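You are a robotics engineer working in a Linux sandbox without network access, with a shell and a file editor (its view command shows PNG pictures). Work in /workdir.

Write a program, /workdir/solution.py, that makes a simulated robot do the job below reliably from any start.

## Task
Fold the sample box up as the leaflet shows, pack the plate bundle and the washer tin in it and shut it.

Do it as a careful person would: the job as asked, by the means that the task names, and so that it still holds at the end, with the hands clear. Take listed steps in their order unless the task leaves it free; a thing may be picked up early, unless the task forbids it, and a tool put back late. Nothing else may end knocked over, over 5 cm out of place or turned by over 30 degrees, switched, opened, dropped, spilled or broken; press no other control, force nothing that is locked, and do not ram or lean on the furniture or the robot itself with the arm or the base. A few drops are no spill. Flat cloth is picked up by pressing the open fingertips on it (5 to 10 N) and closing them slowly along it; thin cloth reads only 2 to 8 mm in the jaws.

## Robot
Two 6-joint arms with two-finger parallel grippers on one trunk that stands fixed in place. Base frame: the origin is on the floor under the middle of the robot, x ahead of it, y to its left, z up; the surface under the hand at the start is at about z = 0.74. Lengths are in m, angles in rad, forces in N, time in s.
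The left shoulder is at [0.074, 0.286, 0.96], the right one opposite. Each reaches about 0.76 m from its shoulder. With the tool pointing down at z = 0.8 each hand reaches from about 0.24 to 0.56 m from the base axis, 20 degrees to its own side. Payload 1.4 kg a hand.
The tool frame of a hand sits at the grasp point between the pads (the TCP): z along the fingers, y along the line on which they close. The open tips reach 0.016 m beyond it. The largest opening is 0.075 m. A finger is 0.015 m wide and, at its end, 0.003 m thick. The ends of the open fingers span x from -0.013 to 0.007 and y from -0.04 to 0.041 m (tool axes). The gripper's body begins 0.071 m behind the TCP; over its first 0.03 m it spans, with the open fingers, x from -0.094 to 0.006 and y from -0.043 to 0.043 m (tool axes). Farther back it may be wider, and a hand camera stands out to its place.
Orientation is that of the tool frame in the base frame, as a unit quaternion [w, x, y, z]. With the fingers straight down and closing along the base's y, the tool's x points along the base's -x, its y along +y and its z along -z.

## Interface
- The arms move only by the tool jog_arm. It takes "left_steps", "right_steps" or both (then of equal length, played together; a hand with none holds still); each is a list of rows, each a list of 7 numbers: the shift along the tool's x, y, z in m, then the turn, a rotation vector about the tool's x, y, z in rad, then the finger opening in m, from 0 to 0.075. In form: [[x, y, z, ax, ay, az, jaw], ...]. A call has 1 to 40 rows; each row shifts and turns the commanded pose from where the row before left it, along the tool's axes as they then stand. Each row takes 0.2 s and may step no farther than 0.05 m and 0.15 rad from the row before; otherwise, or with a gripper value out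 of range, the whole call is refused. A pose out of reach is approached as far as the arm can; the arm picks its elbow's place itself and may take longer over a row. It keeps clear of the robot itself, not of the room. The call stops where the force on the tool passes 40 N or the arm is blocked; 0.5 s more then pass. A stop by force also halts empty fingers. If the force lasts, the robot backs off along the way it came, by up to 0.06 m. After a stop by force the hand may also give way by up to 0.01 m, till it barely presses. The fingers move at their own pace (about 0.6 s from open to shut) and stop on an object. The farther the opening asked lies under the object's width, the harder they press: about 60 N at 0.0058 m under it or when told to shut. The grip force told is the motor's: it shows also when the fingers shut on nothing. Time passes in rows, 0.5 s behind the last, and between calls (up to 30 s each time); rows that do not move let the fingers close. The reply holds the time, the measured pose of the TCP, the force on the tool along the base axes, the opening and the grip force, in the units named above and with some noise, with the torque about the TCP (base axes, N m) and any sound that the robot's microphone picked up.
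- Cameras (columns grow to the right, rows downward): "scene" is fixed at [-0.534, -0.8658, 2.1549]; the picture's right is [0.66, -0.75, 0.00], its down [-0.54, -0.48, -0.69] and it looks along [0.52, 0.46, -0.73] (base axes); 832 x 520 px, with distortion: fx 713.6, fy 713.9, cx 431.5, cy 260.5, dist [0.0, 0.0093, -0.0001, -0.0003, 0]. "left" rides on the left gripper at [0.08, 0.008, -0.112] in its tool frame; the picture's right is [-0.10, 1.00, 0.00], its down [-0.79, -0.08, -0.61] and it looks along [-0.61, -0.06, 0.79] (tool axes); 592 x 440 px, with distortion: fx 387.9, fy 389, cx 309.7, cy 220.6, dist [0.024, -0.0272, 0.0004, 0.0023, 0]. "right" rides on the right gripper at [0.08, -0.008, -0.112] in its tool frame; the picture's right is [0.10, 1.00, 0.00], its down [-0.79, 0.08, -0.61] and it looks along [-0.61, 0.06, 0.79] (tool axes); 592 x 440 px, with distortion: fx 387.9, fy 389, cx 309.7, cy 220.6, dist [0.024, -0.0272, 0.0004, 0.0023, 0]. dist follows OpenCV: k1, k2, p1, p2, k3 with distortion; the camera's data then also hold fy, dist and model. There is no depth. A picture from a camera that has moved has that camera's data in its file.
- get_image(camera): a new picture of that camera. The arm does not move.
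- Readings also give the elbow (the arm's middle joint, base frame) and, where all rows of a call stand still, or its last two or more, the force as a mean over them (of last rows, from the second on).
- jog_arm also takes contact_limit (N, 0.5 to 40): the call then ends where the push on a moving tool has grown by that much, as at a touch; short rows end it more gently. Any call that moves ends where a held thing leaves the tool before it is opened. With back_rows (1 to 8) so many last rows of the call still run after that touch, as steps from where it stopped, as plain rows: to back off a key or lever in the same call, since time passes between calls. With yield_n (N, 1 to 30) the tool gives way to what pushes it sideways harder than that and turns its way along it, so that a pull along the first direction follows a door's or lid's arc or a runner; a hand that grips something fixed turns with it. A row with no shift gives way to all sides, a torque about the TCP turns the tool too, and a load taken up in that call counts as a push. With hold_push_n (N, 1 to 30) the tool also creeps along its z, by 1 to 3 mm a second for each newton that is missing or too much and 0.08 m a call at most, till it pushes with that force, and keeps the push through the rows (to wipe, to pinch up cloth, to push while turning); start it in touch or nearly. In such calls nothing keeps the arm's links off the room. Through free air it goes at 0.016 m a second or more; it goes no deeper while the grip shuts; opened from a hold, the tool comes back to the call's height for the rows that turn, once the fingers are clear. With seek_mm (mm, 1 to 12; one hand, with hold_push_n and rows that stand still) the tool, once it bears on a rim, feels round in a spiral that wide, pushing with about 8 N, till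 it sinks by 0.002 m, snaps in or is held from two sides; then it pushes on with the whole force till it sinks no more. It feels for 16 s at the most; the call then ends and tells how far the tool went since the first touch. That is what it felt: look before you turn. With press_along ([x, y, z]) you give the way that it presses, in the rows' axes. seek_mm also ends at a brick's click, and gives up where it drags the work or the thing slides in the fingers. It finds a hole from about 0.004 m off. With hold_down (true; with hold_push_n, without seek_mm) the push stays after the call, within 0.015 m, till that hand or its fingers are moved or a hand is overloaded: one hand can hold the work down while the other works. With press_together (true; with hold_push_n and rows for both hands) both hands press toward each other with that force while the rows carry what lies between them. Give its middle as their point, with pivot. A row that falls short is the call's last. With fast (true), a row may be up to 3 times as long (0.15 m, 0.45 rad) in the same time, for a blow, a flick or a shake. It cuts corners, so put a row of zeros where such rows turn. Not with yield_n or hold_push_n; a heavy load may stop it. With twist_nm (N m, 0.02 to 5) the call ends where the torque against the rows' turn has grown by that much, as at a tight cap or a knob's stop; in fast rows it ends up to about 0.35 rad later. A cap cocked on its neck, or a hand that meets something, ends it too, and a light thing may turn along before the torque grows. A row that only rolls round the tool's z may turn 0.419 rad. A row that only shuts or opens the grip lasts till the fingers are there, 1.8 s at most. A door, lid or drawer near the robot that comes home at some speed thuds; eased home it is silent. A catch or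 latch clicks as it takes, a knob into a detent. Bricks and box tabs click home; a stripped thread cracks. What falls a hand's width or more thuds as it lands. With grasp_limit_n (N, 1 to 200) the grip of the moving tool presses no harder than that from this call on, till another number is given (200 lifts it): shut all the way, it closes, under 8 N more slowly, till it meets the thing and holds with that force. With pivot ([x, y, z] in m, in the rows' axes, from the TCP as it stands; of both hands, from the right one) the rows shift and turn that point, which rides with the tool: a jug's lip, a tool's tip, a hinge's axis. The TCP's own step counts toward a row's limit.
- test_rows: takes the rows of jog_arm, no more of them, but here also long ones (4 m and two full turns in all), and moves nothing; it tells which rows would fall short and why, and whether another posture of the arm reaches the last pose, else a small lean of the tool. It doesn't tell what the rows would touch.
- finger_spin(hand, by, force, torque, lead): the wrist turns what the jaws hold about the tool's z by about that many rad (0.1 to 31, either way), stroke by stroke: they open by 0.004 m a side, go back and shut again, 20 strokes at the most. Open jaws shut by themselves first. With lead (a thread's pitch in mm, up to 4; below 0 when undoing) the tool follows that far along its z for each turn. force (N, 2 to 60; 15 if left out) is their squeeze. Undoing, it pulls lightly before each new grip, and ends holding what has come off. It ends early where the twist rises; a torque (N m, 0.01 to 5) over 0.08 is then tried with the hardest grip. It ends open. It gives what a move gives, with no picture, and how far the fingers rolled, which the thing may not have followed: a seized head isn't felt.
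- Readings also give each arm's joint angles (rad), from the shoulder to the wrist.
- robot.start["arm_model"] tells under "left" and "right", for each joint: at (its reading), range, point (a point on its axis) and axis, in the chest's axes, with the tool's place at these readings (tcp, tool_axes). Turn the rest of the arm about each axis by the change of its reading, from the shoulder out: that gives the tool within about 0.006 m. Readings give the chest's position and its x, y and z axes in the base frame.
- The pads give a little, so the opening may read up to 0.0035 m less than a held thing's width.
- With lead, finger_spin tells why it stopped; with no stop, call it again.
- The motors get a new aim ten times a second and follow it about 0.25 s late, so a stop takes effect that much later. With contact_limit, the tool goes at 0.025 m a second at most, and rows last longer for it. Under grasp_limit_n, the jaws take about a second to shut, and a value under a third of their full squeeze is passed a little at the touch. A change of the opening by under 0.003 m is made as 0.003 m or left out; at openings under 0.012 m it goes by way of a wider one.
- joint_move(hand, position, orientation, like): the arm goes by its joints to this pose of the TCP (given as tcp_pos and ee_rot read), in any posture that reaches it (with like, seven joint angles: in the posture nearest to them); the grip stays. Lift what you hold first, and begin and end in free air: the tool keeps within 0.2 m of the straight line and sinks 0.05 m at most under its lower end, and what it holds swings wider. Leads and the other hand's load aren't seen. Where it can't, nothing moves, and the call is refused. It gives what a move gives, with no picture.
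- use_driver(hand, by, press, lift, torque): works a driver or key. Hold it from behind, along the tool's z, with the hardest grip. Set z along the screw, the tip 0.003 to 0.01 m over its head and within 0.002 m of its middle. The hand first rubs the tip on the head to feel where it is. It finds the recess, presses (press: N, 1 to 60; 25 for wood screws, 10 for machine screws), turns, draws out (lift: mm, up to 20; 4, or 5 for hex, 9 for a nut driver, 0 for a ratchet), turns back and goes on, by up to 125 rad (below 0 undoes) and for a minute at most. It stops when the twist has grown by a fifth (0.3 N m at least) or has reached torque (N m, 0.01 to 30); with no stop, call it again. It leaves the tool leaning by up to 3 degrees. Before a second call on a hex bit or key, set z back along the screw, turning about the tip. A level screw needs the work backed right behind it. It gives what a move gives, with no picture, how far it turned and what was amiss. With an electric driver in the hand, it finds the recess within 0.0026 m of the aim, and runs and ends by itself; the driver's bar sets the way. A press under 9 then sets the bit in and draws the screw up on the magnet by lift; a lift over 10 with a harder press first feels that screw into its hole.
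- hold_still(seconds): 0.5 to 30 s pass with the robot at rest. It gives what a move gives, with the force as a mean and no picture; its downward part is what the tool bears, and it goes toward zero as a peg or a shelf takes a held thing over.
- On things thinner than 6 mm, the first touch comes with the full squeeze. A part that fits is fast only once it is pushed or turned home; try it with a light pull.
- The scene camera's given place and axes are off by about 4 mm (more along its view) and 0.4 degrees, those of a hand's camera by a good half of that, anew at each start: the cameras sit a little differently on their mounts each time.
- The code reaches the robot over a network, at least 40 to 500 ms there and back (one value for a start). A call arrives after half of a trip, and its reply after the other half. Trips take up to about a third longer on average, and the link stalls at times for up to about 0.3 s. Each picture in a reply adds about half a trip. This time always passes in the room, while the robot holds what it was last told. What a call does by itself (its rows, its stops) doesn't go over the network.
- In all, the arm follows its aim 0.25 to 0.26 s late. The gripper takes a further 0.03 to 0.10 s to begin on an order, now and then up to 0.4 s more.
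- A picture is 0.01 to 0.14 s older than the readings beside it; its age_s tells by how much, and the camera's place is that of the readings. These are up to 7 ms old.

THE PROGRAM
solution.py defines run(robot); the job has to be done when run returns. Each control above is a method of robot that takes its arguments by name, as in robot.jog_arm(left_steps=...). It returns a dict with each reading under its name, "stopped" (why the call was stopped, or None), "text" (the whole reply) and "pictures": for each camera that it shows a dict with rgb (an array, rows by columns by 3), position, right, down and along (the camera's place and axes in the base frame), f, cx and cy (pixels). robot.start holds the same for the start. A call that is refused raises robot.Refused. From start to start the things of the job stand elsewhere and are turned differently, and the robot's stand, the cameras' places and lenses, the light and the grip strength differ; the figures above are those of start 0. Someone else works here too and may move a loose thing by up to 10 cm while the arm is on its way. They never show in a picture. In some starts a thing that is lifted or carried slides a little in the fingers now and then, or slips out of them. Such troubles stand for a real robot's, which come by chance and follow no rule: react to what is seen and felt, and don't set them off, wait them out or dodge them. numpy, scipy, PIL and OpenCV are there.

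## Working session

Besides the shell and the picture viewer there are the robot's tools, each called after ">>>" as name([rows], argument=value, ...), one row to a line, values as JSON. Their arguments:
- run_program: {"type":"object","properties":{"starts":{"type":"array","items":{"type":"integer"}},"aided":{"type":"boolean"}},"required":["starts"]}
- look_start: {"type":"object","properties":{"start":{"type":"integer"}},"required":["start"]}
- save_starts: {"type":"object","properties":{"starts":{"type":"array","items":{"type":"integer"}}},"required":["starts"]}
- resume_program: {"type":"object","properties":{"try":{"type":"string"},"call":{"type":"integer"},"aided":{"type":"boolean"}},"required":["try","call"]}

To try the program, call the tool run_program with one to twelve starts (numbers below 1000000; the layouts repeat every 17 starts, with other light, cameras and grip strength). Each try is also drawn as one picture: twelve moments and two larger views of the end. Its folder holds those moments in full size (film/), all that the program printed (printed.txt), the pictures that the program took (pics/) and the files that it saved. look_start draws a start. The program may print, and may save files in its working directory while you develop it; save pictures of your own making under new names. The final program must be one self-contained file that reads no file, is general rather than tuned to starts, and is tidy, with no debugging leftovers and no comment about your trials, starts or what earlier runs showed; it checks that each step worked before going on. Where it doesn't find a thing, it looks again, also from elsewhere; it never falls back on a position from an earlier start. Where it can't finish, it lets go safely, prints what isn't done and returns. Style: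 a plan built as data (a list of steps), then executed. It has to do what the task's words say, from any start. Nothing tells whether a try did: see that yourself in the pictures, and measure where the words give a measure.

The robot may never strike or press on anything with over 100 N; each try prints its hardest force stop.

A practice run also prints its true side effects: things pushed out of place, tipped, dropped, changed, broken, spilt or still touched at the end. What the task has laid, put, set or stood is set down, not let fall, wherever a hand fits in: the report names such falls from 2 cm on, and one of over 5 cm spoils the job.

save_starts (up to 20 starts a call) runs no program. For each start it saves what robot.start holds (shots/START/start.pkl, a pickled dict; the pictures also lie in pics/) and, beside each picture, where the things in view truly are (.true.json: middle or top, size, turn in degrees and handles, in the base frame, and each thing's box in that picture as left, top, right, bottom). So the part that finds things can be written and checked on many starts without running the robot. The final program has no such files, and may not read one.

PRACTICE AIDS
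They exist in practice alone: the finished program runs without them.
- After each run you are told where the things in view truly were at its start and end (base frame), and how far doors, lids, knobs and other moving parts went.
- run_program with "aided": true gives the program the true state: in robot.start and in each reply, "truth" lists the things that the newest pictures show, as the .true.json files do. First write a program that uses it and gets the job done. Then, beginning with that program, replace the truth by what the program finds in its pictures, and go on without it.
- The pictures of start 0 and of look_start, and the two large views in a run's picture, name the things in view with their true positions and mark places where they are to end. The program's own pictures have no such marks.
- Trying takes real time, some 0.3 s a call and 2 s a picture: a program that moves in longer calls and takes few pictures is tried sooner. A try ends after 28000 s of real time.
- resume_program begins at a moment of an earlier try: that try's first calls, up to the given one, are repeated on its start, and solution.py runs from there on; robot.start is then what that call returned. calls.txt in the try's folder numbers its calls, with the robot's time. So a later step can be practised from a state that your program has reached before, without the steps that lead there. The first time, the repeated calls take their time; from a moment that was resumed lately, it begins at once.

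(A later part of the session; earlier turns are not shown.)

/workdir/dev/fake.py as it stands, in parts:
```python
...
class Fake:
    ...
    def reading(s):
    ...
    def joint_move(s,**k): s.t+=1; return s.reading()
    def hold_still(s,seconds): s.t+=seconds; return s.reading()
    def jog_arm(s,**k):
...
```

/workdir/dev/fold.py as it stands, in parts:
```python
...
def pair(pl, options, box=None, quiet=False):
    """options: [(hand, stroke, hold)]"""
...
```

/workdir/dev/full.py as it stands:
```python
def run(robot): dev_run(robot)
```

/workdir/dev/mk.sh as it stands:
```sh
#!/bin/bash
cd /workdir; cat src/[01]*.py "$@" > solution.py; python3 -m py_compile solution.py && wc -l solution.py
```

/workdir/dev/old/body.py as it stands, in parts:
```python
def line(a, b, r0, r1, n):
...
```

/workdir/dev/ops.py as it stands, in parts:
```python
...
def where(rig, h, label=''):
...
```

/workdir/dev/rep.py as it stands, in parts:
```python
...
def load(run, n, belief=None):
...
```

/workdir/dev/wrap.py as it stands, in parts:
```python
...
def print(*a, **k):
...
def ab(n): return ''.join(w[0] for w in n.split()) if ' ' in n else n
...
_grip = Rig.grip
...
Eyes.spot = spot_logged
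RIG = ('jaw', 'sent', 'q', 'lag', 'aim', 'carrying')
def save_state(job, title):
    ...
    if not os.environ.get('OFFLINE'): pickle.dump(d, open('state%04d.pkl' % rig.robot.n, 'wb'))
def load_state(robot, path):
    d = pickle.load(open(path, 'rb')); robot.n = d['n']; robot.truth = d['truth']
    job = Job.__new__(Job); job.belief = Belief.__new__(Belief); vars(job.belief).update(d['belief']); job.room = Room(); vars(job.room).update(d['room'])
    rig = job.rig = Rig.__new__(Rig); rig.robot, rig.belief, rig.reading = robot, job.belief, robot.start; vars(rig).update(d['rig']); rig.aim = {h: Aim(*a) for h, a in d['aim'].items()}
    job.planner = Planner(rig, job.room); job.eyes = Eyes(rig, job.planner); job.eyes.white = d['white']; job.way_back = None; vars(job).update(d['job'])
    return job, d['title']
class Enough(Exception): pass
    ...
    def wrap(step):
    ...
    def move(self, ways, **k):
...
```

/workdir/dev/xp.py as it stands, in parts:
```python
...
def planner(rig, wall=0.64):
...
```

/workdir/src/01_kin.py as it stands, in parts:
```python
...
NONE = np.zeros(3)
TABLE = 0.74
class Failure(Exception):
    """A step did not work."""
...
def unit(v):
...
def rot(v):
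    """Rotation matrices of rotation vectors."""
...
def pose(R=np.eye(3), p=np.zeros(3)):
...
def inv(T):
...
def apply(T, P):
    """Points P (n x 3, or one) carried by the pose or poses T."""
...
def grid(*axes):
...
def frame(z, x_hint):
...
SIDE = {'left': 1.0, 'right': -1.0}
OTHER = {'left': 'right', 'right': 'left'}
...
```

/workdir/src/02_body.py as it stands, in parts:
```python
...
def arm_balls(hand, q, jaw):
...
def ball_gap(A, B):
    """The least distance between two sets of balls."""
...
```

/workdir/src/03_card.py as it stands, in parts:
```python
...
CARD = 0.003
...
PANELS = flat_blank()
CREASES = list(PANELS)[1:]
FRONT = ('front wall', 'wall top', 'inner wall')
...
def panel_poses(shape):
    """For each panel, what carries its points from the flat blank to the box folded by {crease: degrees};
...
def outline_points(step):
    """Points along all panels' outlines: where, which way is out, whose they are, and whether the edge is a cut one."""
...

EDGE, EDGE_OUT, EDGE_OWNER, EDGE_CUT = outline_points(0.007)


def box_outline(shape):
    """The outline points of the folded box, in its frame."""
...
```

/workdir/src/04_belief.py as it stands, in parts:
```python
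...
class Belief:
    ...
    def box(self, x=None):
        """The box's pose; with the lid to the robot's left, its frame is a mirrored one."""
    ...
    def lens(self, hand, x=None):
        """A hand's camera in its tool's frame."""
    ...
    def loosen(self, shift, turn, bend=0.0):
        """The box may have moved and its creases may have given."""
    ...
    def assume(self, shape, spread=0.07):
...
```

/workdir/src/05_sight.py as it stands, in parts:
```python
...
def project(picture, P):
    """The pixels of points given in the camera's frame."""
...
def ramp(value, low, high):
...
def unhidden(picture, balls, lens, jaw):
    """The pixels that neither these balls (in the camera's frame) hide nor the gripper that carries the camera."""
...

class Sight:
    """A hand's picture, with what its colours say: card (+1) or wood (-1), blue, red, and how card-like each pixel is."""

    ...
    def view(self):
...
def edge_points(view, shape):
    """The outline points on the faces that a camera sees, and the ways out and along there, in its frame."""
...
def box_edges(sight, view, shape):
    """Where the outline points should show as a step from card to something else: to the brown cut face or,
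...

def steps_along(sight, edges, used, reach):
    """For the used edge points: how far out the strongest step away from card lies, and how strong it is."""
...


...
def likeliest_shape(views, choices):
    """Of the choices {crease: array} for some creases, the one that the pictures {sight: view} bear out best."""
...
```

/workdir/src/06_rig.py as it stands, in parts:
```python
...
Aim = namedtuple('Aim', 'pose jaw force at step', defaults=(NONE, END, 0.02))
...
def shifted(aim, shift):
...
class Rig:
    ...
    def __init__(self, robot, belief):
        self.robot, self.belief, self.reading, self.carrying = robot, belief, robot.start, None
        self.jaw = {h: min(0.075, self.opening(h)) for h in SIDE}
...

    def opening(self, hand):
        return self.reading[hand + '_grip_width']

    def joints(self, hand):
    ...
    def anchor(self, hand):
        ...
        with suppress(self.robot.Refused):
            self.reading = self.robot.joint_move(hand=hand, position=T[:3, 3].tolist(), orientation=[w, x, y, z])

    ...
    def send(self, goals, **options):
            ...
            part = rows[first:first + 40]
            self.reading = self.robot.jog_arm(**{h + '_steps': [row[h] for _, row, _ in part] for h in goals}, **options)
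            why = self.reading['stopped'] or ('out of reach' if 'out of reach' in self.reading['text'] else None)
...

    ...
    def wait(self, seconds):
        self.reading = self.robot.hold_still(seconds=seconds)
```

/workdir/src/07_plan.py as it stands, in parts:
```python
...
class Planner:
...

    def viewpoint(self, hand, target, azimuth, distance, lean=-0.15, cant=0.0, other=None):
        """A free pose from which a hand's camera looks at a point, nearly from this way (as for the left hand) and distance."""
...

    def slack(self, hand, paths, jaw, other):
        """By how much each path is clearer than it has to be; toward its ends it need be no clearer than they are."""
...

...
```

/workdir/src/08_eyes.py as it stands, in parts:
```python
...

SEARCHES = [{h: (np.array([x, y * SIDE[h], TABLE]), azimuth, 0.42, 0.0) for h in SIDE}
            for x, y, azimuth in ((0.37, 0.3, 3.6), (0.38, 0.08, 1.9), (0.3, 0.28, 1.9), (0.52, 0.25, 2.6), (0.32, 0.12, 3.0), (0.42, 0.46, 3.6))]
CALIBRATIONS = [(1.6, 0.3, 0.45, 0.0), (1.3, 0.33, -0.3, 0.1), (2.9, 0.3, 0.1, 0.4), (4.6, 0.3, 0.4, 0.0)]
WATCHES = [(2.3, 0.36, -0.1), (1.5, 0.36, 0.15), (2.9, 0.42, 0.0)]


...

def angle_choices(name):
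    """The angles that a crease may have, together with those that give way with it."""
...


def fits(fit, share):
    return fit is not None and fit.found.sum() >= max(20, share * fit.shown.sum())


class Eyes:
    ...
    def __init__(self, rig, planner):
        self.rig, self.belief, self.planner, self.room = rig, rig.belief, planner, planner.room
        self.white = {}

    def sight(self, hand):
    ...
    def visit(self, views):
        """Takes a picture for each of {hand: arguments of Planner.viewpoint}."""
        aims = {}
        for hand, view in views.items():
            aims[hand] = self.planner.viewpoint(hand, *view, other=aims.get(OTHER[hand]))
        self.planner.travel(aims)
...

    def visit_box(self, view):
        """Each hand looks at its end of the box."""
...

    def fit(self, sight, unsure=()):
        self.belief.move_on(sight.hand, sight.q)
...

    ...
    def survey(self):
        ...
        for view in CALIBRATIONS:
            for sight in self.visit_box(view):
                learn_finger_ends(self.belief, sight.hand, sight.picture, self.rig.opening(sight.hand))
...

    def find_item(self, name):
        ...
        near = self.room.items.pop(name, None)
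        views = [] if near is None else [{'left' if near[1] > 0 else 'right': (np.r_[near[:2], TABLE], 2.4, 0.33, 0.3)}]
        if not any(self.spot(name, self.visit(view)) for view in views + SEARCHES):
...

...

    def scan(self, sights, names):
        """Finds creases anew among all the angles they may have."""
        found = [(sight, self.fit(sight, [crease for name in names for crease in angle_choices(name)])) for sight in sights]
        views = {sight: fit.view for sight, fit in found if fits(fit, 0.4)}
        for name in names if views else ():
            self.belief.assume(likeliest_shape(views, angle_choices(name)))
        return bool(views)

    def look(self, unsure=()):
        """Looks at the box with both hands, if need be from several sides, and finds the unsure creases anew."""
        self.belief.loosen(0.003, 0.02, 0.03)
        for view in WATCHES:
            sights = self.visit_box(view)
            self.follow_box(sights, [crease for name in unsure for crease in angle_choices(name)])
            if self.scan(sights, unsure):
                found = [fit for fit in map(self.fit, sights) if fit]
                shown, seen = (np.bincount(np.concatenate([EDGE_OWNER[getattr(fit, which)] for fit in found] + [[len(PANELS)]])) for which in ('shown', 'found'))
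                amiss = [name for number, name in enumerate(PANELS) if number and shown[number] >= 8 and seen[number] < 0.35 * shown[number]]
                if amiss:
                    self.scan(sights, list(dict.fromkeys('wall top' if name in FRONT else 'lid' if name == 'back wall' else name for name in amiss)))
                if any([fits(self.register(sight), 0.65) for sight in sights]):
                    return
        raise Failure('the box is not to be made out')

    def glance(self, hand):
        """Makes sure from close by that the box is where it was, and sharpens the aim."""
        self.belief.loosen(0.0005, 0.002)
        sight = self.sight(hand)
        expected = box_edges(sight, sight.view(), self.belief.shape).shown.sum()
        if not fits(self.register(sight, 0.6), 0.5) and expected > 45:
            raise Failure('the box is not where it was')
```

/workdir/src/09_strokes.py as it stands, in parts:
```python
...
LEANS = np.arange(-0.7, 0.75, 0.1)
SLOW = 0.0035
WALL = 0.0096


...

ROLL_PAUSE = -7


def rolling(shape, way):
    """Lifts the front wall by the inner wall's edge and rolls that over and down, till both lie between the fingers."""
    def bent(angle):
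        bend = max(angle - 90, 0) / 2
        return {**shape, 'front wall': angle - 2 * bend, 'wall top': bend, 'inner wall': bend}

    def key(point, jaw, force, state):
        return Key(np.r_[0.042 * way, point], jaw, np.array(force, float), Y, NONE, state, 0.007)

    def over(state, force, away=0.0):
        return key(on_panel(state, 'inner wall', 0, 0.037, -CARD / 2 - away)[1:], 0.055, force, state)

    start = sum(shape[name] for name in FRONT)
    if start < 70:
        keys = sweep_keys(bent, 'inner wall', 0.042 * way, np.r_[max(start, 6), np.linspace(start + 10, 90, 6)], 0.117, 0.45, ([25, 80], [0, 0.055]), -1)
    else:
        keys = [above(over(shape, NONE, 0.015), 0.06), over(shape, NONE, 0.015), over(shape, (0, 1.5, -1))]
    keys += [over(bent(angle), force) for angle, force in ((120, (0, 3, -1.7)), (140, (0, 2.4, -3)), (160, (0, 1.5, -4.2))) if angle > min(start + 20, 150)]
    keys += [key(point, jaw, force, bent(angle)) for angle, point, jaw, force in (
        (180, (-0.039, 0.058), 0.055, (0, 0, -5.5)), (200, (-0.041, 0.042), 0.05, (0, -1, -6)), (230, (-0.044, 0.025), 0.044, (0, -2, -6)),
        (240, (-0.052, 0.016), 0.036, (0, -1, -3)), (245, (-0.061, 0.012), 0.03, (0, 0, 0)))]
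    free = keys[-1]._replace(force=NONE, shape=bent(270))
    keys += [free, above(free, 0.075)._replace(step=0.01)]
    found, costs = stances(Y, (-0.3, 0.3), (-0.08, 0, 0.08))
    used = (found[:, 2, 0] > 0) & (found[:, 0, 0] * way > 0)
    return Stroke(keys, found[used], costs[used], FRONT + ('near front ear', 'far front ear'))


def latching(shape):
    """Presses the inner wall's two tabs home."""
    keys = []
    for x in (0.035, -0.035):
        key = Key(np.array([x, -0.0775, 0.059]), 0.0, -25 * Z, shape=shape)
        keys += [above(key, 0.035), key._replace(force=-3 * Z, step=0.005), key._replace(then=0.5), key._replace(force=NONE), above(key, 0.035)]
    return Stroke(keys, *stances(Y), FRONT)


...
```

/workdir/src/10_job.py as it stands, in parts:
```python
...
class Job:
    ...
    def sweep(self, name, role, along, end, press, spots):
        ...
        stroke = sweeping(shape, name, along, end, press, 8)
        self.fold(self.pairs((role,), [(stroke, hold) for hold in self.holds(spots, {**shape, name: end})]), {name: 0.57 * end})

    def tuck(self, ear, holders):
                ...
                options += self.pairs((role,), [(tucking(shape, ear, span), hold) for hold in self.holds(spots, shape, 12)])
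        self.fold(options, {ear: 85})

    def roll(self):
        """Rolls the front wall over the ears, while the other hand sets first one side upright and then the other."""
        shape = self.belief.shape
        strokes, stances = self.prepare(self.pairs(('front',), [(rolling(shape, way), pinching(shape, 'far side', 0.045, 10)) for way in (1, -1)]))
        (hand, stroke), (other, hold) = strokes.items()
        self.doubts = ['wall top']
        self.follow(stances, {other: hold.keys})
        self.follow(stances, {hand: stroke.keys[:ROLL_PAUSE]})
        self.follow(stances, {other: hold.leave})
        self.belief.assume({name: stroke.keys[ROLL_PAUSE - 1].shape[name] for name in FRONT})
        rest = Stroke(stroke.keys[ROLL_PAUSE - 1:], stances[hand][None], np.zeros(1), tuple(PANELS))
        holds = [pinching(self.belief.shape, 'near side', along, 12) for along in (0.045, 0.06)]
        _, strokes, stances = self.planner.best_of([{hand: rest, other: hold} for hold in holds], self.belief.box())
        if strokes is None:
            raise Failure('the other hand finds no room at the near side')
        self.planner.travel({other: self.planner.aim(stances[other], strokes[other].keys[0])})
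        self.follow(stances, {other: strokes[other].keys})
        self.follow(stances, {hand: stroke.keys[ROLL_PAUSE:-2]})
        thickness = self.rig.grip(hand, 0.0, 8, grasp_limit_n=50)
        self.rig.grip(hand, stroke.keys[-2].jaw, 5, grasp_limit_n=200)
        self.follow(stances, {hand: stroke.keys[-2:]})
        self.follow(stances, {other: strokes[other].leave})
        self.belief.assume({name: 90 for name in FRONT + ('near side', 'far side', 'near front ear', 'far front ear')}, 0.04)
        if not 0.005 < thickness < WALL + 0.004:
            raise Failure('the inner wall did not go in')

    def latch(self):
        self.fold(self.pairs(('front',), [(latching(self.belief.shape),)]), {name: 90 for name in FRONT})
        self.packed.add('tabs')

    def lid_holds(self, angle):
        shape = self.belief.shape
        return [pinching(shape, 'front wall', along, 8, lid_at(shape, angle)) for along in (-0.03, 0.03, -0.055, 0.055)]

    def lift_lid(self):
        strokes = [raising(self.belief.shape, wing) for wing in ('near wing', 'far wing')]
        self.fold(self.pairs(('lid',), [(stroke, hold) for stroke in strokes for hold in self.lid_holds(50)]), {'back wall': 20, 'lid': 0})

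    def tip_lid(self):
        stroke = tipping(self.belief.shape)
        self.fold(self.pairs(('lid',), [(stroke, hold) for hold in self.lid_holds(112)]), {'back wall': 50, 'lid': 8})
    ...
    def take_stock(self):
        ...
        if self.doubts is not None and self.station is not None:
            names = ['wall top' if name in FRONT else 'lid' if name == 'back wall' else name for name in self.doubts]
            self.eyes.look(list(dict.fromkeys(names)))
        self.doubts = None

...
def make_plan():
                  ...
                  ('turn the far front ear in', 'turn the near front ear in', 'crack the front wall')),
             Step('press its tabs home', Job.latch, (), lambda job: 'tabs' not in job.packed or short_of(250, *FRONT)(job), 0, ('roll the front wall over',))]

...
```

View /workdir/v/m.png

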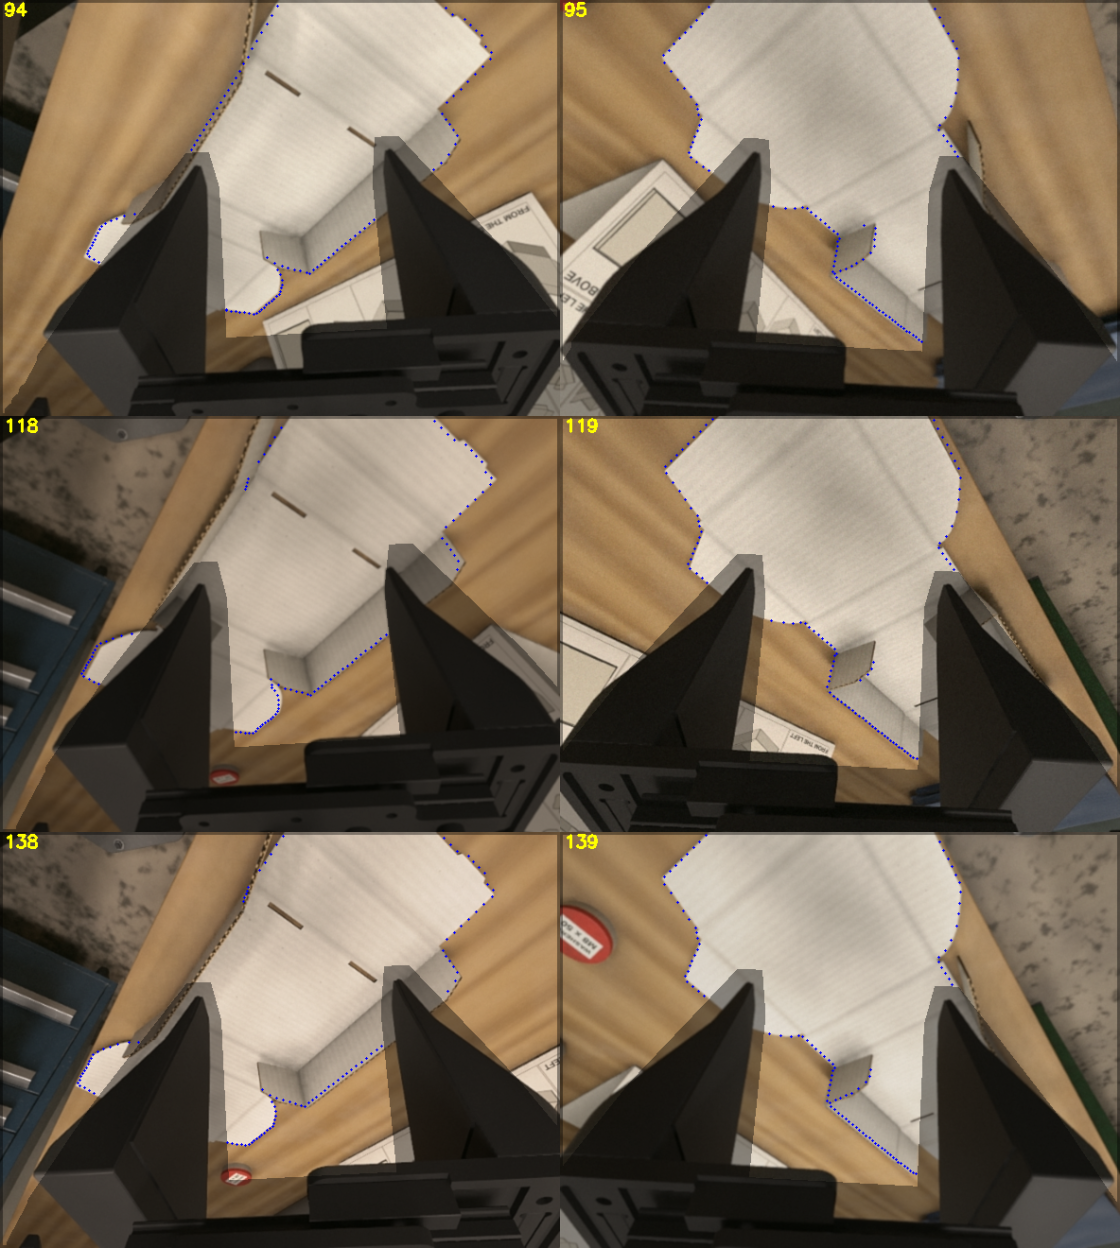

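```bash
cd /workdir; python3 - <<'E'
def sub(f, old, new):
    s=open(f).read(); assert s.count(old)==1, (f, old[:60], s.count(old)); open(f,'w').write(s.replace(old,new))
def between(f, a, b, new):
    s=open(f).read(); i=s.index(a); j=s.index(b,i); open(f,'w').write(s[:i]+new+s[j:])
# rig: clicks
f='src/06_rig.py'
sub(f,"self.robot, self.belief, self.reading, self.carrying = robot, belief, robot.start, None","self.robot, self.belief, self.reading, self.carrying, self.clicks = robot, belief, robot.start, None, 0")
sub(f,"""    def opening(self, hand):""","""    def call(self, control, **arguments):
        self.reading = getattr(self.robot, control)(**arguments)
        self.clicks += sum(line.count('click') for line in self.reading['text'].split('\\n') if line.startswith('heard'))

    def opening(self, hand):""")
sub(f,"self.reading = self.robot.joint_move(hand=hand,","self.call('joint_move', hand=hand,")
sub(f,"self.reading = self.robot.jog_arm(**{","self.call('jog_arm', **{")
sub(f,"self.reading = self.robot.hold_still(seconds=seconds)","self.call('hold_still', seconds=seconds)")
# strokes
f='src/09_strokes.py'
between(f,"ROLL_PAUSE = -7","def latching",'''ROLL_PAUSE = -7


def rolling(shape, way):
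    """Lifts the front wall by the inner wall's edge and rolls that over and down, till both lie between the fingers.
    A wall that has been rolled before and has sprung back is caught between the fingers from above."""
    def bent(angle):
        bend = max(angle - 90, 0) / 2
        return {**shape, 'front wall': angle - 2 * bend, 'wall top': bend, 'inner wall': bend}

    def key(point, jaw, force, state):
        return Key(np.r_[0.042 * way, point], jaw, np.array(force, float), Y, NONE, state, 0.007)

    def over(state, force, away=0.0):
        return key(on_panel(state, 'inner wall', 0, 0.037, -CARD / 2 - away)[1:], 0.055, force, state)

    def astride(angle, push, away=0.0):
        state = {**shape, 'front wall': angle}
        return key(on_panel(state, 'front wall', 0, 0.044, -CARD / 2)[1:] + [0.045 - away, 0], 0.045, push * (Y - Z), state)

    start = sum(shape[name] for name in FRONT)
    if start < 70:
        keys = sweep_keys(bent, 'inner wall', 0.042 * way, np.r_[max(start, 6), np.linspace(start + 10, 90, 6)], 0.117, 0.45, ([25, 80], [0, 0.055]), -1)
    elif start < 120:
        keys = [above(over(shape, NONE, 0.015), 0.06), over(shape, NONE, 0.015), over(shape, (0, 1.5, -1))]
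    else:
        first = astride(shape['front wall'], 1, 0.012)
        keys = [above(first, 0.08), first] + [astride(angle, 3.5) for angle in np.linspace(shape['front wall'], 90, 4)]
    keys += [over(bent(angle), force) for angle, force in ((120, (0, 3, -1.7)), (140, (0, 2.4, -3)), (160, (0, 1.5, -4.2))) if start < min(angle - 20, 120)]
    keys += [key(point, jaw, force, bent(angle)) for angle, point, jaw, force in (
        (180, (-0.039, min(0.058, keys[-1].point[2])), 0.055, (0, 0, -5.5)), (200, (-0.041, 0.042), 0.05, (0, -1, -6)),
        (230, (-0.044, 0.025), 0.044, (0, -2, -6)), (240, (-0.052, 0.018), 0.036, (0, -1, -3)), (245, (-0.061, 0.014), 0.03, NONE))]
    free = key((-0.063, 0.02), 0.03, NONE, bent(270))
    found, costs = stances(Y, (-0.35, 0.35), (-0.08, 0, 0.08))
    used = (found[:, 2, 0] > 0) & (found[:, 0, 0] * way > 0)
    return Stroke(keys + [free, above(free, 0.07)], found[used], costs[used], FRONT + ('near front ear', 'far front ear'))


''')
sub(f,"SLOW = 0.0035\n","SLOW = 0.0035\nHEEL = np.array([-0.094, 0, -0.071])\n")
# job
f='src/10_job.py'
between(f,"    def roll(self):","    def lid_holds",'''    def roll(self):
        """Rolls the front wall over the ears, while the other hand sets first one side upright and then the other."""
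        shape = self.belief.shape
        strokes, stances = self.prepare(self.pairs(('front',), [(rolling(shape, way), pinching(shape, 'far side', 0.045, 10)) for way in (1, -1)]))
        (hand, stroke), (other, hold) = strokes.items()
        self.doubts, pause = ['wall top', 'far side', 'near side'], stroke.keys[ROLL_PAUSE - 1]
        self.follow(stances, {other: hold.keys})
        self.follow(stances, {hand: stroke.keys[:ROLL_PAUSE]})
        if self.rig.miss(hand) @ unit(self.rig.aim[hand].force) > 0.008:
            raise Failure('the wall has slipped off the finger')
        self.belief.assume({name: pause.shape[name] for name in FRONT})
        rest = Stroke(stroke.keys[ROLL_PAUSE - 1:], stances[hand][None], np.zeros(1), tuple(PANELS))
        holds = [pinching(self.belief.shape, 'near side', along, 12) for along in (0.045, 0.06)]
        _, second, second_stances = self.planner.best_of([{hand: rest, other: hold} for hold in holds], self.belief.box())
        if second:
            self.follow(stances, {other: hold.leave})
            hold, stances = second[other], second_stances
            self.planner.travel({other: self.planner.aim(stances[other], hold.keys[0])})
            self.follow(stances, {other: hold.keys})
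        self.follow(stances, {hand: stroke.keys[ROLL_PAUSE:-2]})
        self.squeeze_wall(hand, self.planner.aim(stances[hand], stroke.keys[-2]))
        self.follow(stances, {hand: stroke.keys[-2:]})
        self.follow(stances, {other: hold.leave})
        if self.rig.clicks:
            self.doubts = []
            self.belief.assume({name: 89 for name in FRONT + ('near side', 'far side', 'near front ear', 'far front ear')}, 0.02)

    def squeeze_wall(self, hand, astride):
        """Squeezes the inner wall in. The fingers then hold it lightly, while the heel of the hand presses its tabs home."""
        rig = self.rig
        if rig.grip(hand, 0.0, 8, grasp_limit_n=200) < WALL + 0.004:
            rig.grip(hand, 0.0, 6, grasp_limit_n=9)
            press = shifted(astride, (TABLE + 0.056 - apply(astride.pose, HEEL)[2]) * Z)._replace(jaw=0.0, force=-25 * Z, at=HEEL, step=0.005)
            rig.move({hand: [press] * 3})
        rig.grip(hand, 0.02, 5, grasp_limit_n=200)

    def latch(self):
        self.fold(self.pairs(('front',), [(latching(self.belief.shape),)]), {name: 90 for name in FRONT})

''')
sub(f,"lambda job: 'tabs' not in job.packed or short_of(250, *FRONT)(job), 0, ('roll the front wall over',))]","lambda job: 2 - job.rig.clicks, 0, ('roll the front wall over',))]")
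sub(f,"self.fold(options, {ear: 85})","self.fold(options, {PANELS[ear].parent: shape[PANELS[ear].parent] - 4, ear: 85})")
sub(f,"""self.holds(spots, {**shape, name: end})]), {name: 0.57 * end})""","""self.holds(spots, {**shape, name: end})]),
                  {name: 0.58 * end, **{ear: shape[ear] for ear in carried_by([name])[1:]}})""")
sub(f,"""            names = ['wall top' if name in FRONT else 'lid' if name == 'back wall' else name for name in self.doubts]
            self.eyes.look(list(dict.fromkeys(names)))
""","""            self.eyes.look(self.doubts)
""")
# planner
f='src/07_plan.py'
between(f,"    def viewpoint(","    def slack(",'''    def viewpoints(self, hand, target, views, jaw, other):
        """The poses from which a hand's camera looks at a point, for views as in CALIBRATIONS, their postures and costs."""
        azimuths, distances, leans, cants = views.T[..., None]
        R = frame(-Z + 0 * leans, rot(azimuths * SIDE[hand] * Z) @ X) @ rot(leans * Y) @ rot(cants * SIDE[hand] * X)
        T = pose(R, target - distances * (R @ GAZE) - R @ self.belief.lens(hand)[:3, 3])
        q, margin = self.belief.joints(hand, T)
        balls = arm_balls(hand, q, jaw)
        cost = strain(margin - 0.05, 0.2) + strain(self.free_gap(balls) - 0.015, 0.03)
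        if other:
            cost += strain(ball_gap(balls, arm_balls(OTHER[hand], self.belief.joints(OTHER[hand], other.pose)[0], other.jaw)) - 0.02, 0.06)
        return T, q, cost

    def viewpoint(self, hand, target, view, other):
        """A free aim close to that of a view."""
        changes = grid(np.arange(-4, 5) * 0.25, [0, 0.04, 0.08, 0.13], [-0.15, 0, 0.15, 0.3], [0])
        T, _, cost = self.viewpoints(hand, target, changes + view, 0.075, other)
        cost += changes ** 2 @ [1, 40, 6, 0]
        return Aim(T[cost.argmin()], 0.075) if cost.min() < IMPOSSIBLE else PARK[hand]

''')
# eyes
f='src/08_eyes.py'
sub(f,"(np.array([x, y * SIDE[h], TABLE]), azimuth, 0.42, 0.0) for h","(np.array([x, y * SIDE[h], TABLE]), (azimuth, 0.42, 0, 0)) for h")
sub(f,"WATCHES = [(2.3, 0.36, -0.1), (1.5, 0.36, 0.15), (2.9, 0.42, 0.0)]\n","WATCHES = grid(np.arange(0.9, 4.7, 0.4), (0.28, 0.37), (-0.25, 0.05, 0.35), [0])\nWATCHING_JAW = 0.012\n")
between(f,"def angle_choices","def fits",'''def groups(names):
    """Creases that give way together go by one name."""
    return list(dict.fromkeys('front wall' if name in FRONT else 'back wall' if name == 'lid' else name for name in names))


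def angle_choices(group):
    """The angles that the creases of a group may have."""
    if group == 'front wall':
        wall, top, share = grid(np.arange(0, 95, 7.5), np.arange(0, 95, 15), (0.15, 0.6, 1)).T
        return dict(zip(FRONT, np.unique([wall, top, top * share], axis=1)))
    if group == 'back wall':
        return dict(zip(('back wall', 'lid'), grid(np.arange(0, 95, 3.0), np.arange(0, 100, 6.0)).T))
    return {group: np.arange(-45 if 'ear' in group else -6, 135, 3.0)}


''')
sub(f,"""        self.white = {}
""","""        self.white, self.blind = {}, {h: Blind(rig.robot.start['pictures'][h], self.belief.lens(h), WATCHING_JAW) for h in SIDE}
""")
sub(f,'"""Takes a picture for each of {hand: arguments of Planner.viewpoint}."""','"""Takes a picture for each of {hand: (point, view)}."""')
sub(f,"self.planner.viewpoint(hand, *view, other=aims.get(OTHER[hand]))","self.planner.viewpoint(hand, *view, aims.get(OTHER[hand]))")
between(f,"    def visit_box","    def fit(",'''    def box_ends(self):
        """The end of the box that is each hand's."""
        lid = apply(panel_poses(self.belief.shape)['lid'], [0, 0.21, 0])
        return dict(zip(SIDE, sorted(apply(self.belief.box(), np.array([[0, -0.05, 0.01], lid * [1, 0.9, 0.6]])), key=lambda p: -p[1])))

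    def watch(self, names, known):
        """Takes the two pictures that add most to what is known of each panel, above all of these."""
        belief, aims, poses = self.belief, {}, panel_poses(self.belief.shape)
        weights = np.where(np.isin(list(PANELS), carried_by(names)), 2.0, 0.6) + 5 * np.isin(list(PANELS), names)
        middle = np.mean([apply(poses[name], np.r_[PANELS[name].outline.mean(0), 0]) for name in names or ['base']], 0)
        for hand, end in sorted(self.box_ends().items(), key=lambda pair: np.linalg.norm(pair[1] - apply(belief.box(), middle))):
            targets = np.repeat([end, apply(belief.box(), middle)], len(WATCHES), 0)
            T, q, cost = self.planner.viewpoints(hand, targets, np.tile(WATCHES, (2, 1)), WATCHING_JAW, aims.get(OTHER[hand]))
            cost += 0.3 * np.linalg.norm(q - self.rig.q[hand], axis=1)
            free = np.argsort(cost)[:80]
            gains = telling_edges(self.blind[hand], inv(T[free] @ belief.lens(hand)) @ belief.box(), belief.shape)
            best = (cost[free] + np.exp(-(known + gains) / 8) @ weights).argmin()
            aims[hand] = Aim(T[free[best]], WATCHING_JAW) if cost[free[best]] < IMPOSSIBLE else PARK[hand]
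            known += gains[best]
        self.planner.travel(aims)
        return [self.sight(hand) for hand in aims]

''')
sub(f,"for sight in self.visit_box(view):","for sight in self.visit({hand: (end, view) for hand, end in self.box_ends().items()}):")
sub(f,"(np.r_[near[:2], TABLE], 2.4, 0.33, 0.3)}]","(np.r_[near[:2], TABLE], (2.4, 0.33, 0.3, 0))}]")
between(f,"    def scan(","    def glance(",'''    def scan(self, sights, names):
        """Finds creases anew among all the angles they may have."""
        found = [(sight, self.fit(sight, groups(names))) for sight in sights]
        views = {sight: fit.view for sight, fit in found if fits(fit, 0.4)}
        for group in groups(names) if views else ():
            self.belief.assume(likeliest_shape(views, angle_choices(group)))

    def tally(self, sights):
        """For each panel, how many of its edge points should show in the pictures, and how many do."""
        found = [fit for fit in map(self.fit, sights) if fit]
        return [dict(zip(PANELS, sum((getattr(fit, which) @ OWNED for fit in found), np.zeros(len(PANELS))))) for which in ('shown', 'found')]

    def look(self, unsure=()):
        """Looks at the box with both hands and finds the unsure creases anew, from more sides till they are plain to see."""
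        self.belief.loosen(0.003, 0.02, 0.03)
        sights, unsure, known = [], list(unsure), np.zeros(len(PANELS))
        for last in (False, False, True):
            sights += self.watch(unsure, known)
            self.follow_box(sights[-2:], groups(unsure))
            self.scan(sights, unsure)
            shown, seen = self.tally(sights)
            amiss = [name for name in CREASES if shown[name] >= 8 and seen[name] < 0.35 * shown[name] and name not in unsure]
            if amiss:
                unsure += amiss
                self.scan(sights, unsure)
                shown, seen = self.tally(sights)
            plain = all(sum(seen[name] - shown[name] / 2 for name in carried_by([group])) >= 2 for group in groups(unsure))
            if (plain or last) and any([fits(self.register(sight), 0.65) for sight in sights]):
                return
        raise Failure('the box is not to be made out')

''')
f='src/05_sight.py'
sub(f,"class Sight:",'''class Blind:
    """What a hand's camera can see past its fingers, without a picture."""

    def __init__(self, picture, lens, jaw):
        self.picture, self.free = picture, unhidden(picture, np.zeros((0, 4)), lens, jaw)


class Sight:''')
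sub(f,"def steps_along(",'''def telling_edges(sight, views, shape):
    """For each view and panel, how many edge points would show and would tell if its crease were bent a little more."""
    edges, (points, _, _, poses) = box_edges(sight, views, shape), edge_points(views, shape)
    moved = project(sight.picture, points + 0.08 * EDGE_LEVER[:, None] * poses[..., EDGE_OWNER, :3, 2]) - edges.pixels
    return edges.shown * ramp(np.abs((moved * edges.normals).sum(-1)), -0.5, 2.5) @ OWNED


def steps_along(''')
f='src/03_card.py'
sub(f,"EDGE, EDGE_OUT, EDGE_OWNER, EDGE_CUT = outline_points(0.007)\n","""EDGE, EDGE_OUT, EDGE_OWNER, EDGE_CUT = outline_points(0.007)
OWNED = np.eye(len(PANELS))[EDGE_OWNER]
EDGE_LEVER = ((EDGE - OWNED @ [panel.hinge for panel in PANELS.values()]) * (OWNED @ [panel.out for panel in PANELS.values()])).sum(-1)
""")
f='dev/wrap.py'
sub(f,"'aim', 'carrying')","'aim', 'carrying', 'clicks')")
sub(f,"rig.reading = robot, job.belief, robot.start;","rig.reading = robot, job.belief, robot.start; rig.clicks = 0;")
sub(f,"job.eyes = Eyes(rig, job.planner);","robot.start.setdefault('pictures', {}); robot.start['pictures'] = {**START_PICTURES(path), **robot.start['pictures']}; job.eyes = Eyes(rig, job.planner);")
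sub(f,"def load_state(","""def START_PICTURES(path):
    import glob; out = {}
    for f in sorted(glob.glob('/workdir/runs/*_start%s/sight0*.pkl' % path.split('_start')[1].split('/')[0]))[-40:]:
        d = pickle.load(open(f, 'rb')); out[d['hand']] = dict(d['picture'], rgb=np.zeros((440, 592, 3), np.uint8))
    return out
def load_state(""")
E
cat dev/dry.py | head -70
```

```text
import os; os.environ['OFFLINE']='1'; os.environ['OPENBLAS_NUM_THREADS']='1'
import sys, glob, time, builtins, numpy as np
from fake import *
LOG=[]
def quiet(*a,**k): LOG.append(' '.join(str(x) for x in a))
S.print=quiet
S.Rig.move=S._move; S.Job.take_stock=S._stock
def look(self, unsure=()):
    lid = S.apply(S.panel_poses(self.belief.shape)['lid'], [0, 0.21, 0]); self.visit_box(S.WATCHES[0])
S.Eyes.look=look; S.Eyes.sight=lambda s,h: None; S.Eyes.glance=lambda *a,**k: None; S.Eyes.spot=lambda *a,**k: True
def find_item(self,name):
    near=self.room.items[name]; _find(self,name); self.room.items[name]=near
_find=S.Eyes.find_item; S.Eyes.find_item=find_item
S.Job.gripping=lambda *a: True
def grip(self,hand,jaw,*a,**k):
    S._grip(self,hand,jaw,*a,**k); return 0.009
S.Rig.grip=grip
_carry=S.Job.carry
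def carry(self,name,goals,height):
    _carry(self,name,goals,height)
    if height: self.room.items[name][2]=self.belief.x[2]+np.pi/2
S.Job.carry=carry
def costs():
    c=[l.split()[2]+'/'+l.split()[4] for l in LOG if 'plan cost' in l]; return ' '.join(c if len(c)<5 else c[:2]+['..%d..'%len(c)]+c[-2:])
def start(path):
    n=int(path.split('start')[1].split('/')[0]); f=Fake(n%17); r=S.Counter(f); job,title=S.load_state(r,path)
    f.T=dict(job.rig.sent); f.w=dict(job.rig.jaw); job.rig.reading=f.reading(); return job,title
if __name__=='__main__':
  for run in sys.argv[1:]:
    job,title=start(sorted(glob.glob(f'/workdir/runs/{run}/state*.pkl'))[int(os.environ.get('STATE',1))]); plan=S.logged_plan(); out=[]
    if os.environ.get('STATION'): job.choose_station()
    for step in plan[[s.title for s in plan].index(title):]:
        LOG.clear(); t=time.process_time(); t0=job.rig.robot.t; ok=job.achieve(step._replace(tries=1),plan)
        if LOG: out.append('%s%s[%s]%s'%(''.join(w[0] for w in step.title.split() if w!='the'),'' if ok else '!!!',costs(),' '.join(l for l in LOG if l.startswith(step.title))))
        if os.environ.get('V'): print('\n'.join(LOG)); print('cpu %.1f sim %.0f'%(time.process_time()-t,job.rig.robot.t-t0))
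        if not ok and not os.environ.get('GO'): break
    print(run,job.station*[1000,1000,57.3],' '.join(out),'sim %.0f calls %d cpu %.0f'%(job.rig.robot.t,job.rig.robot.n,time.process_time()),flush=True)
```

```bash
cd /workdir; python3 - <<'E'
s=open('dev/dry.py').read()
s=s.replace("    lid = S.apply(S.panel_poses(self.belief.shape)['lid'], [0, 0.21, 0]); self.visit_box(S.WATCHES[0])","    k=np.zeros(len(S.PANELS)); t=time.process_time(); self.watch(list(unsure),k); S.print('watch %.1fs'%(time.process_time()-t),' '.join('%s %.0f'%(S.ab(n),v) for n,v in zip(S.PANELS,k)))")
s=s.replace("S._grip(self,hand,jaw,*a,**k); return 0.009","S._grip(self,hand,jaw,*a,**k); self.clicks+=2*(k.get('grasp_limit_n')==9); return 0.009")
s=s.replace("S.Job.gripping=","S.Rig.miss=lambda *a: np.zeros(3)\nS.Job.gripping=")
open('dev/dry.py','w').write(s)
E
dev/mk.sh dev/wrap.py dev/full.py; cd dev; time V=1 python3 dry.py 069_start5 2>&1 | grep -v "plan cost\|grip" | cut -c1-200 | tail -70
```

```text
2181 solution.py
=== #21 0s move the plate bundle aside attempt 0
cpu 0.2 sim 26
=== #31 26s move the washer tin aside attempt 0
cpu 0.2 sim 27
Traceback (most recent call last):
  File "/workdir/dev/dry.py", line 34, in <module>
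    LOG.clear(); t=time.process_time(); t0=job.rig.robot.t; ok=job.achieve(step._replace(tries=1),plan)
                                                               ~~~~~~~~~~~^^^^^^^^^^^^^^^^^^^^^^^^^^^^^
  File "/workdir/solution.py", line 1958, in achieve
    step.action(self, *step.arguments)
    ~~~~~~~~~~~^^^^^^^^^^^^^^^^^^^^^^^
  File "/workdir/solution.py", line 2138, in action
    print('=== #%d %.0fs' % (job.rig.robot.n, job.rig.robot.t), step.title, 'attempt', job.attempt); step.action(job, *a)
                                                                                                     ~~~~~~~~~~~^^^^^^^^^
  File "/workdir/solution.py", line 1749, in bring_to_station
    self.slide(self.station)
    ~~~~~~~~~~^^^^^^^^^^^^^^
  File "/workdir/solution.py", line 1746, in slide
    self.take_stock()
    ~~~~~~~~~~~~~~~^^
  File "/workdir/solution.py", line 1915, in take_stock
    self.eyes.look(self.doubts)
    ~~~~~~~~~~~~~~^^^^^^^^^^^^^
  File "/workdir/dev/dry.py", line 9, in look
    k=np.zeros(len(S.PANELS)); t=time.process_time(); self.watch(list(unsure),k); S.print('watch %.1fs'%(time.process_time()-t),' '.join('%s %.0f'%(S.ab(n),v) for n,v in zip(S.PANELS,k)))
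                                                      ~~~~~~~~~~^^^^^^^^^^^^^^^^
  File "/workdir/solution.py", line 1184, in watch
    gains = telling_edges(self.blind[hand], inv(T[free] @ belief.lens(hand)) @ belief.box(), belief.shape)
  File "/workdir/solution.py", line 598, in telling_edges
    moved = project(sight.picture, points + 0.08 * EDGE_LEVER[:, None] * poses[..., EDGE_OWNER, :3, 2]) - edges.pixels
                                            ~~~~~~~~~~~~~~~~~~~~~~~~~~~^~~~~~~~~~~~~~~~~~~~~~~~~~~~~~~
ValueError: operands could not be broadcast together with shapes (772,1) (772,80,3) 
real	0m1.415s
user	0m1.205s
sys	0m0.148s
```

```bash
cd /workdir && wc -l src/*.py dev/*.py && grep -n "telling_edges" -A28 src/05_sight.py | head -80
```

```text
   149 src/01_kin.py
    52 src/02_body.py
   109 src/03_card.py
   110 src/04_belief.py
   290 src/05_sight.py
   159 src/06_rig.py
   238 src/07_plan.py
   190 src/08_eyes.py
   314 src/09_strokes.py
   414 src/10_job.py
    59 dev/base.py
    88 dev/blank.py
    52 dev/body.py
   108 dev/calib.py
    10 dev/camlib.py
    58 dev/card.py
    38 dev/dry.py
     9 dev/e27.py
    18 dev/e28.py
    13 dev/e29.py
     8 dev/e30.py
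    16 dev/e31.py
    35 dev/e32.py
    10 dev/e33.py
    13 dev/e34.py
    29 dev/e35.py
    12 dev/e36.py
    23 dev/fake.py
    16 dev/fitk.py
    81 dev/flat.py
   200 dev/fold.py
     1 dev/full.py
   130 dev/kin.py
    10 dev/lg.py
    13 dev/mont.py
    11 dev/o1.py
    12 dev/off.py
    23 dev/off1.py
    12 dev/off2.py
    92 dev/ops.py
    17 dev/ov.py
    20 dev/pack.py
   137 dev/plan.py
    24 dev/rep.py
   160 dev/rig.py
     4 dev/scan.py
     1 dev/t1.py
    31 dev/tips.py
    40 dev/why.py
   155 dev/wrap.py
    26 dev/x.py
   112 dev/xp.py
  3952 total
175:def telling_edges(sight, views, shape):
176-    """For each view and panel, how many edge points would show and would tell if its crease were bent a little more."""
177-    edges, (points, _, _, poses) = box_edges(sight, views, shape), edge_points(views, shape)
178-    moved = project(sight.picture, points + 0.08 * EDGE_LEVER[:, None] * poses[..., EDGE_OWNER, :3, 2]) - edges.pixels
179-    return edges.shown * ramp(np.abs((moved * edges.normals).sum(-1)), -0.5, 2.5) @ OWNED
180-
181-
182-def steps_along(sight, edges, used, reach):
183-    """For the used edge points: how far out the strongest step away from card lies, and how strong it is."""
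184-    s = np.arange(-reach - 1.5, reach + 1.51, 0.5)
185-    pixels = edges.pixels[used, None] + edges.normals[used, None] * s[:, None]
186-    profile, free = map_coordinates(sight.likeness, [pixels[..., 1], pixels[..., 0]], order=1, mode='nearest'), pick(sight.free, pixels)
187-    step, s = (profile[:, :-6] - profile[:, 6:]) * (free[:, :-6] & free[:, 6:]), s[3:-3]
188-    i, k = np.arange(len(step)), (step * (1 - 0.5 * np.abs(s) / reach)).argmax(1)
189-    k = np.clip(k, 1, len(s) - 2)
190-    a, b, c = step[i, k - 1], step[i, k], step[i, k + 1]
191-    return s[k] + 0.25 * np.clip((a - c) / np.minimum(a - 2 * b + c, -1e-6), -4, 4), b
192-
193-
194-def sure_edges(unsure):
195-    return ~np.isin(EDGE_OWNER, [number for number, name in enumerate(PANELS) if name in unsure])
196-
197-
198-def box_pattern(sight, view, apart, unsure=()):
199-    """Points just inside and just outside the box's outline as a camera sees it, for Sight.match."""
200-    shape = sight.belief.shape
201-    lone = np.flatnonzero(box_edges(sight, view, shape).lone & sure_edges(unsure))[::3]
202-    points, out = (v[lone] for v in edge_points(view, shape)[:2])
203-    return [('plain', apply(inv(view), points + k * apart * out) * [sight.belief.sense, 1, 1], -k / max(len(lone), 1) / 2) for k in (-1, 1)]
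```

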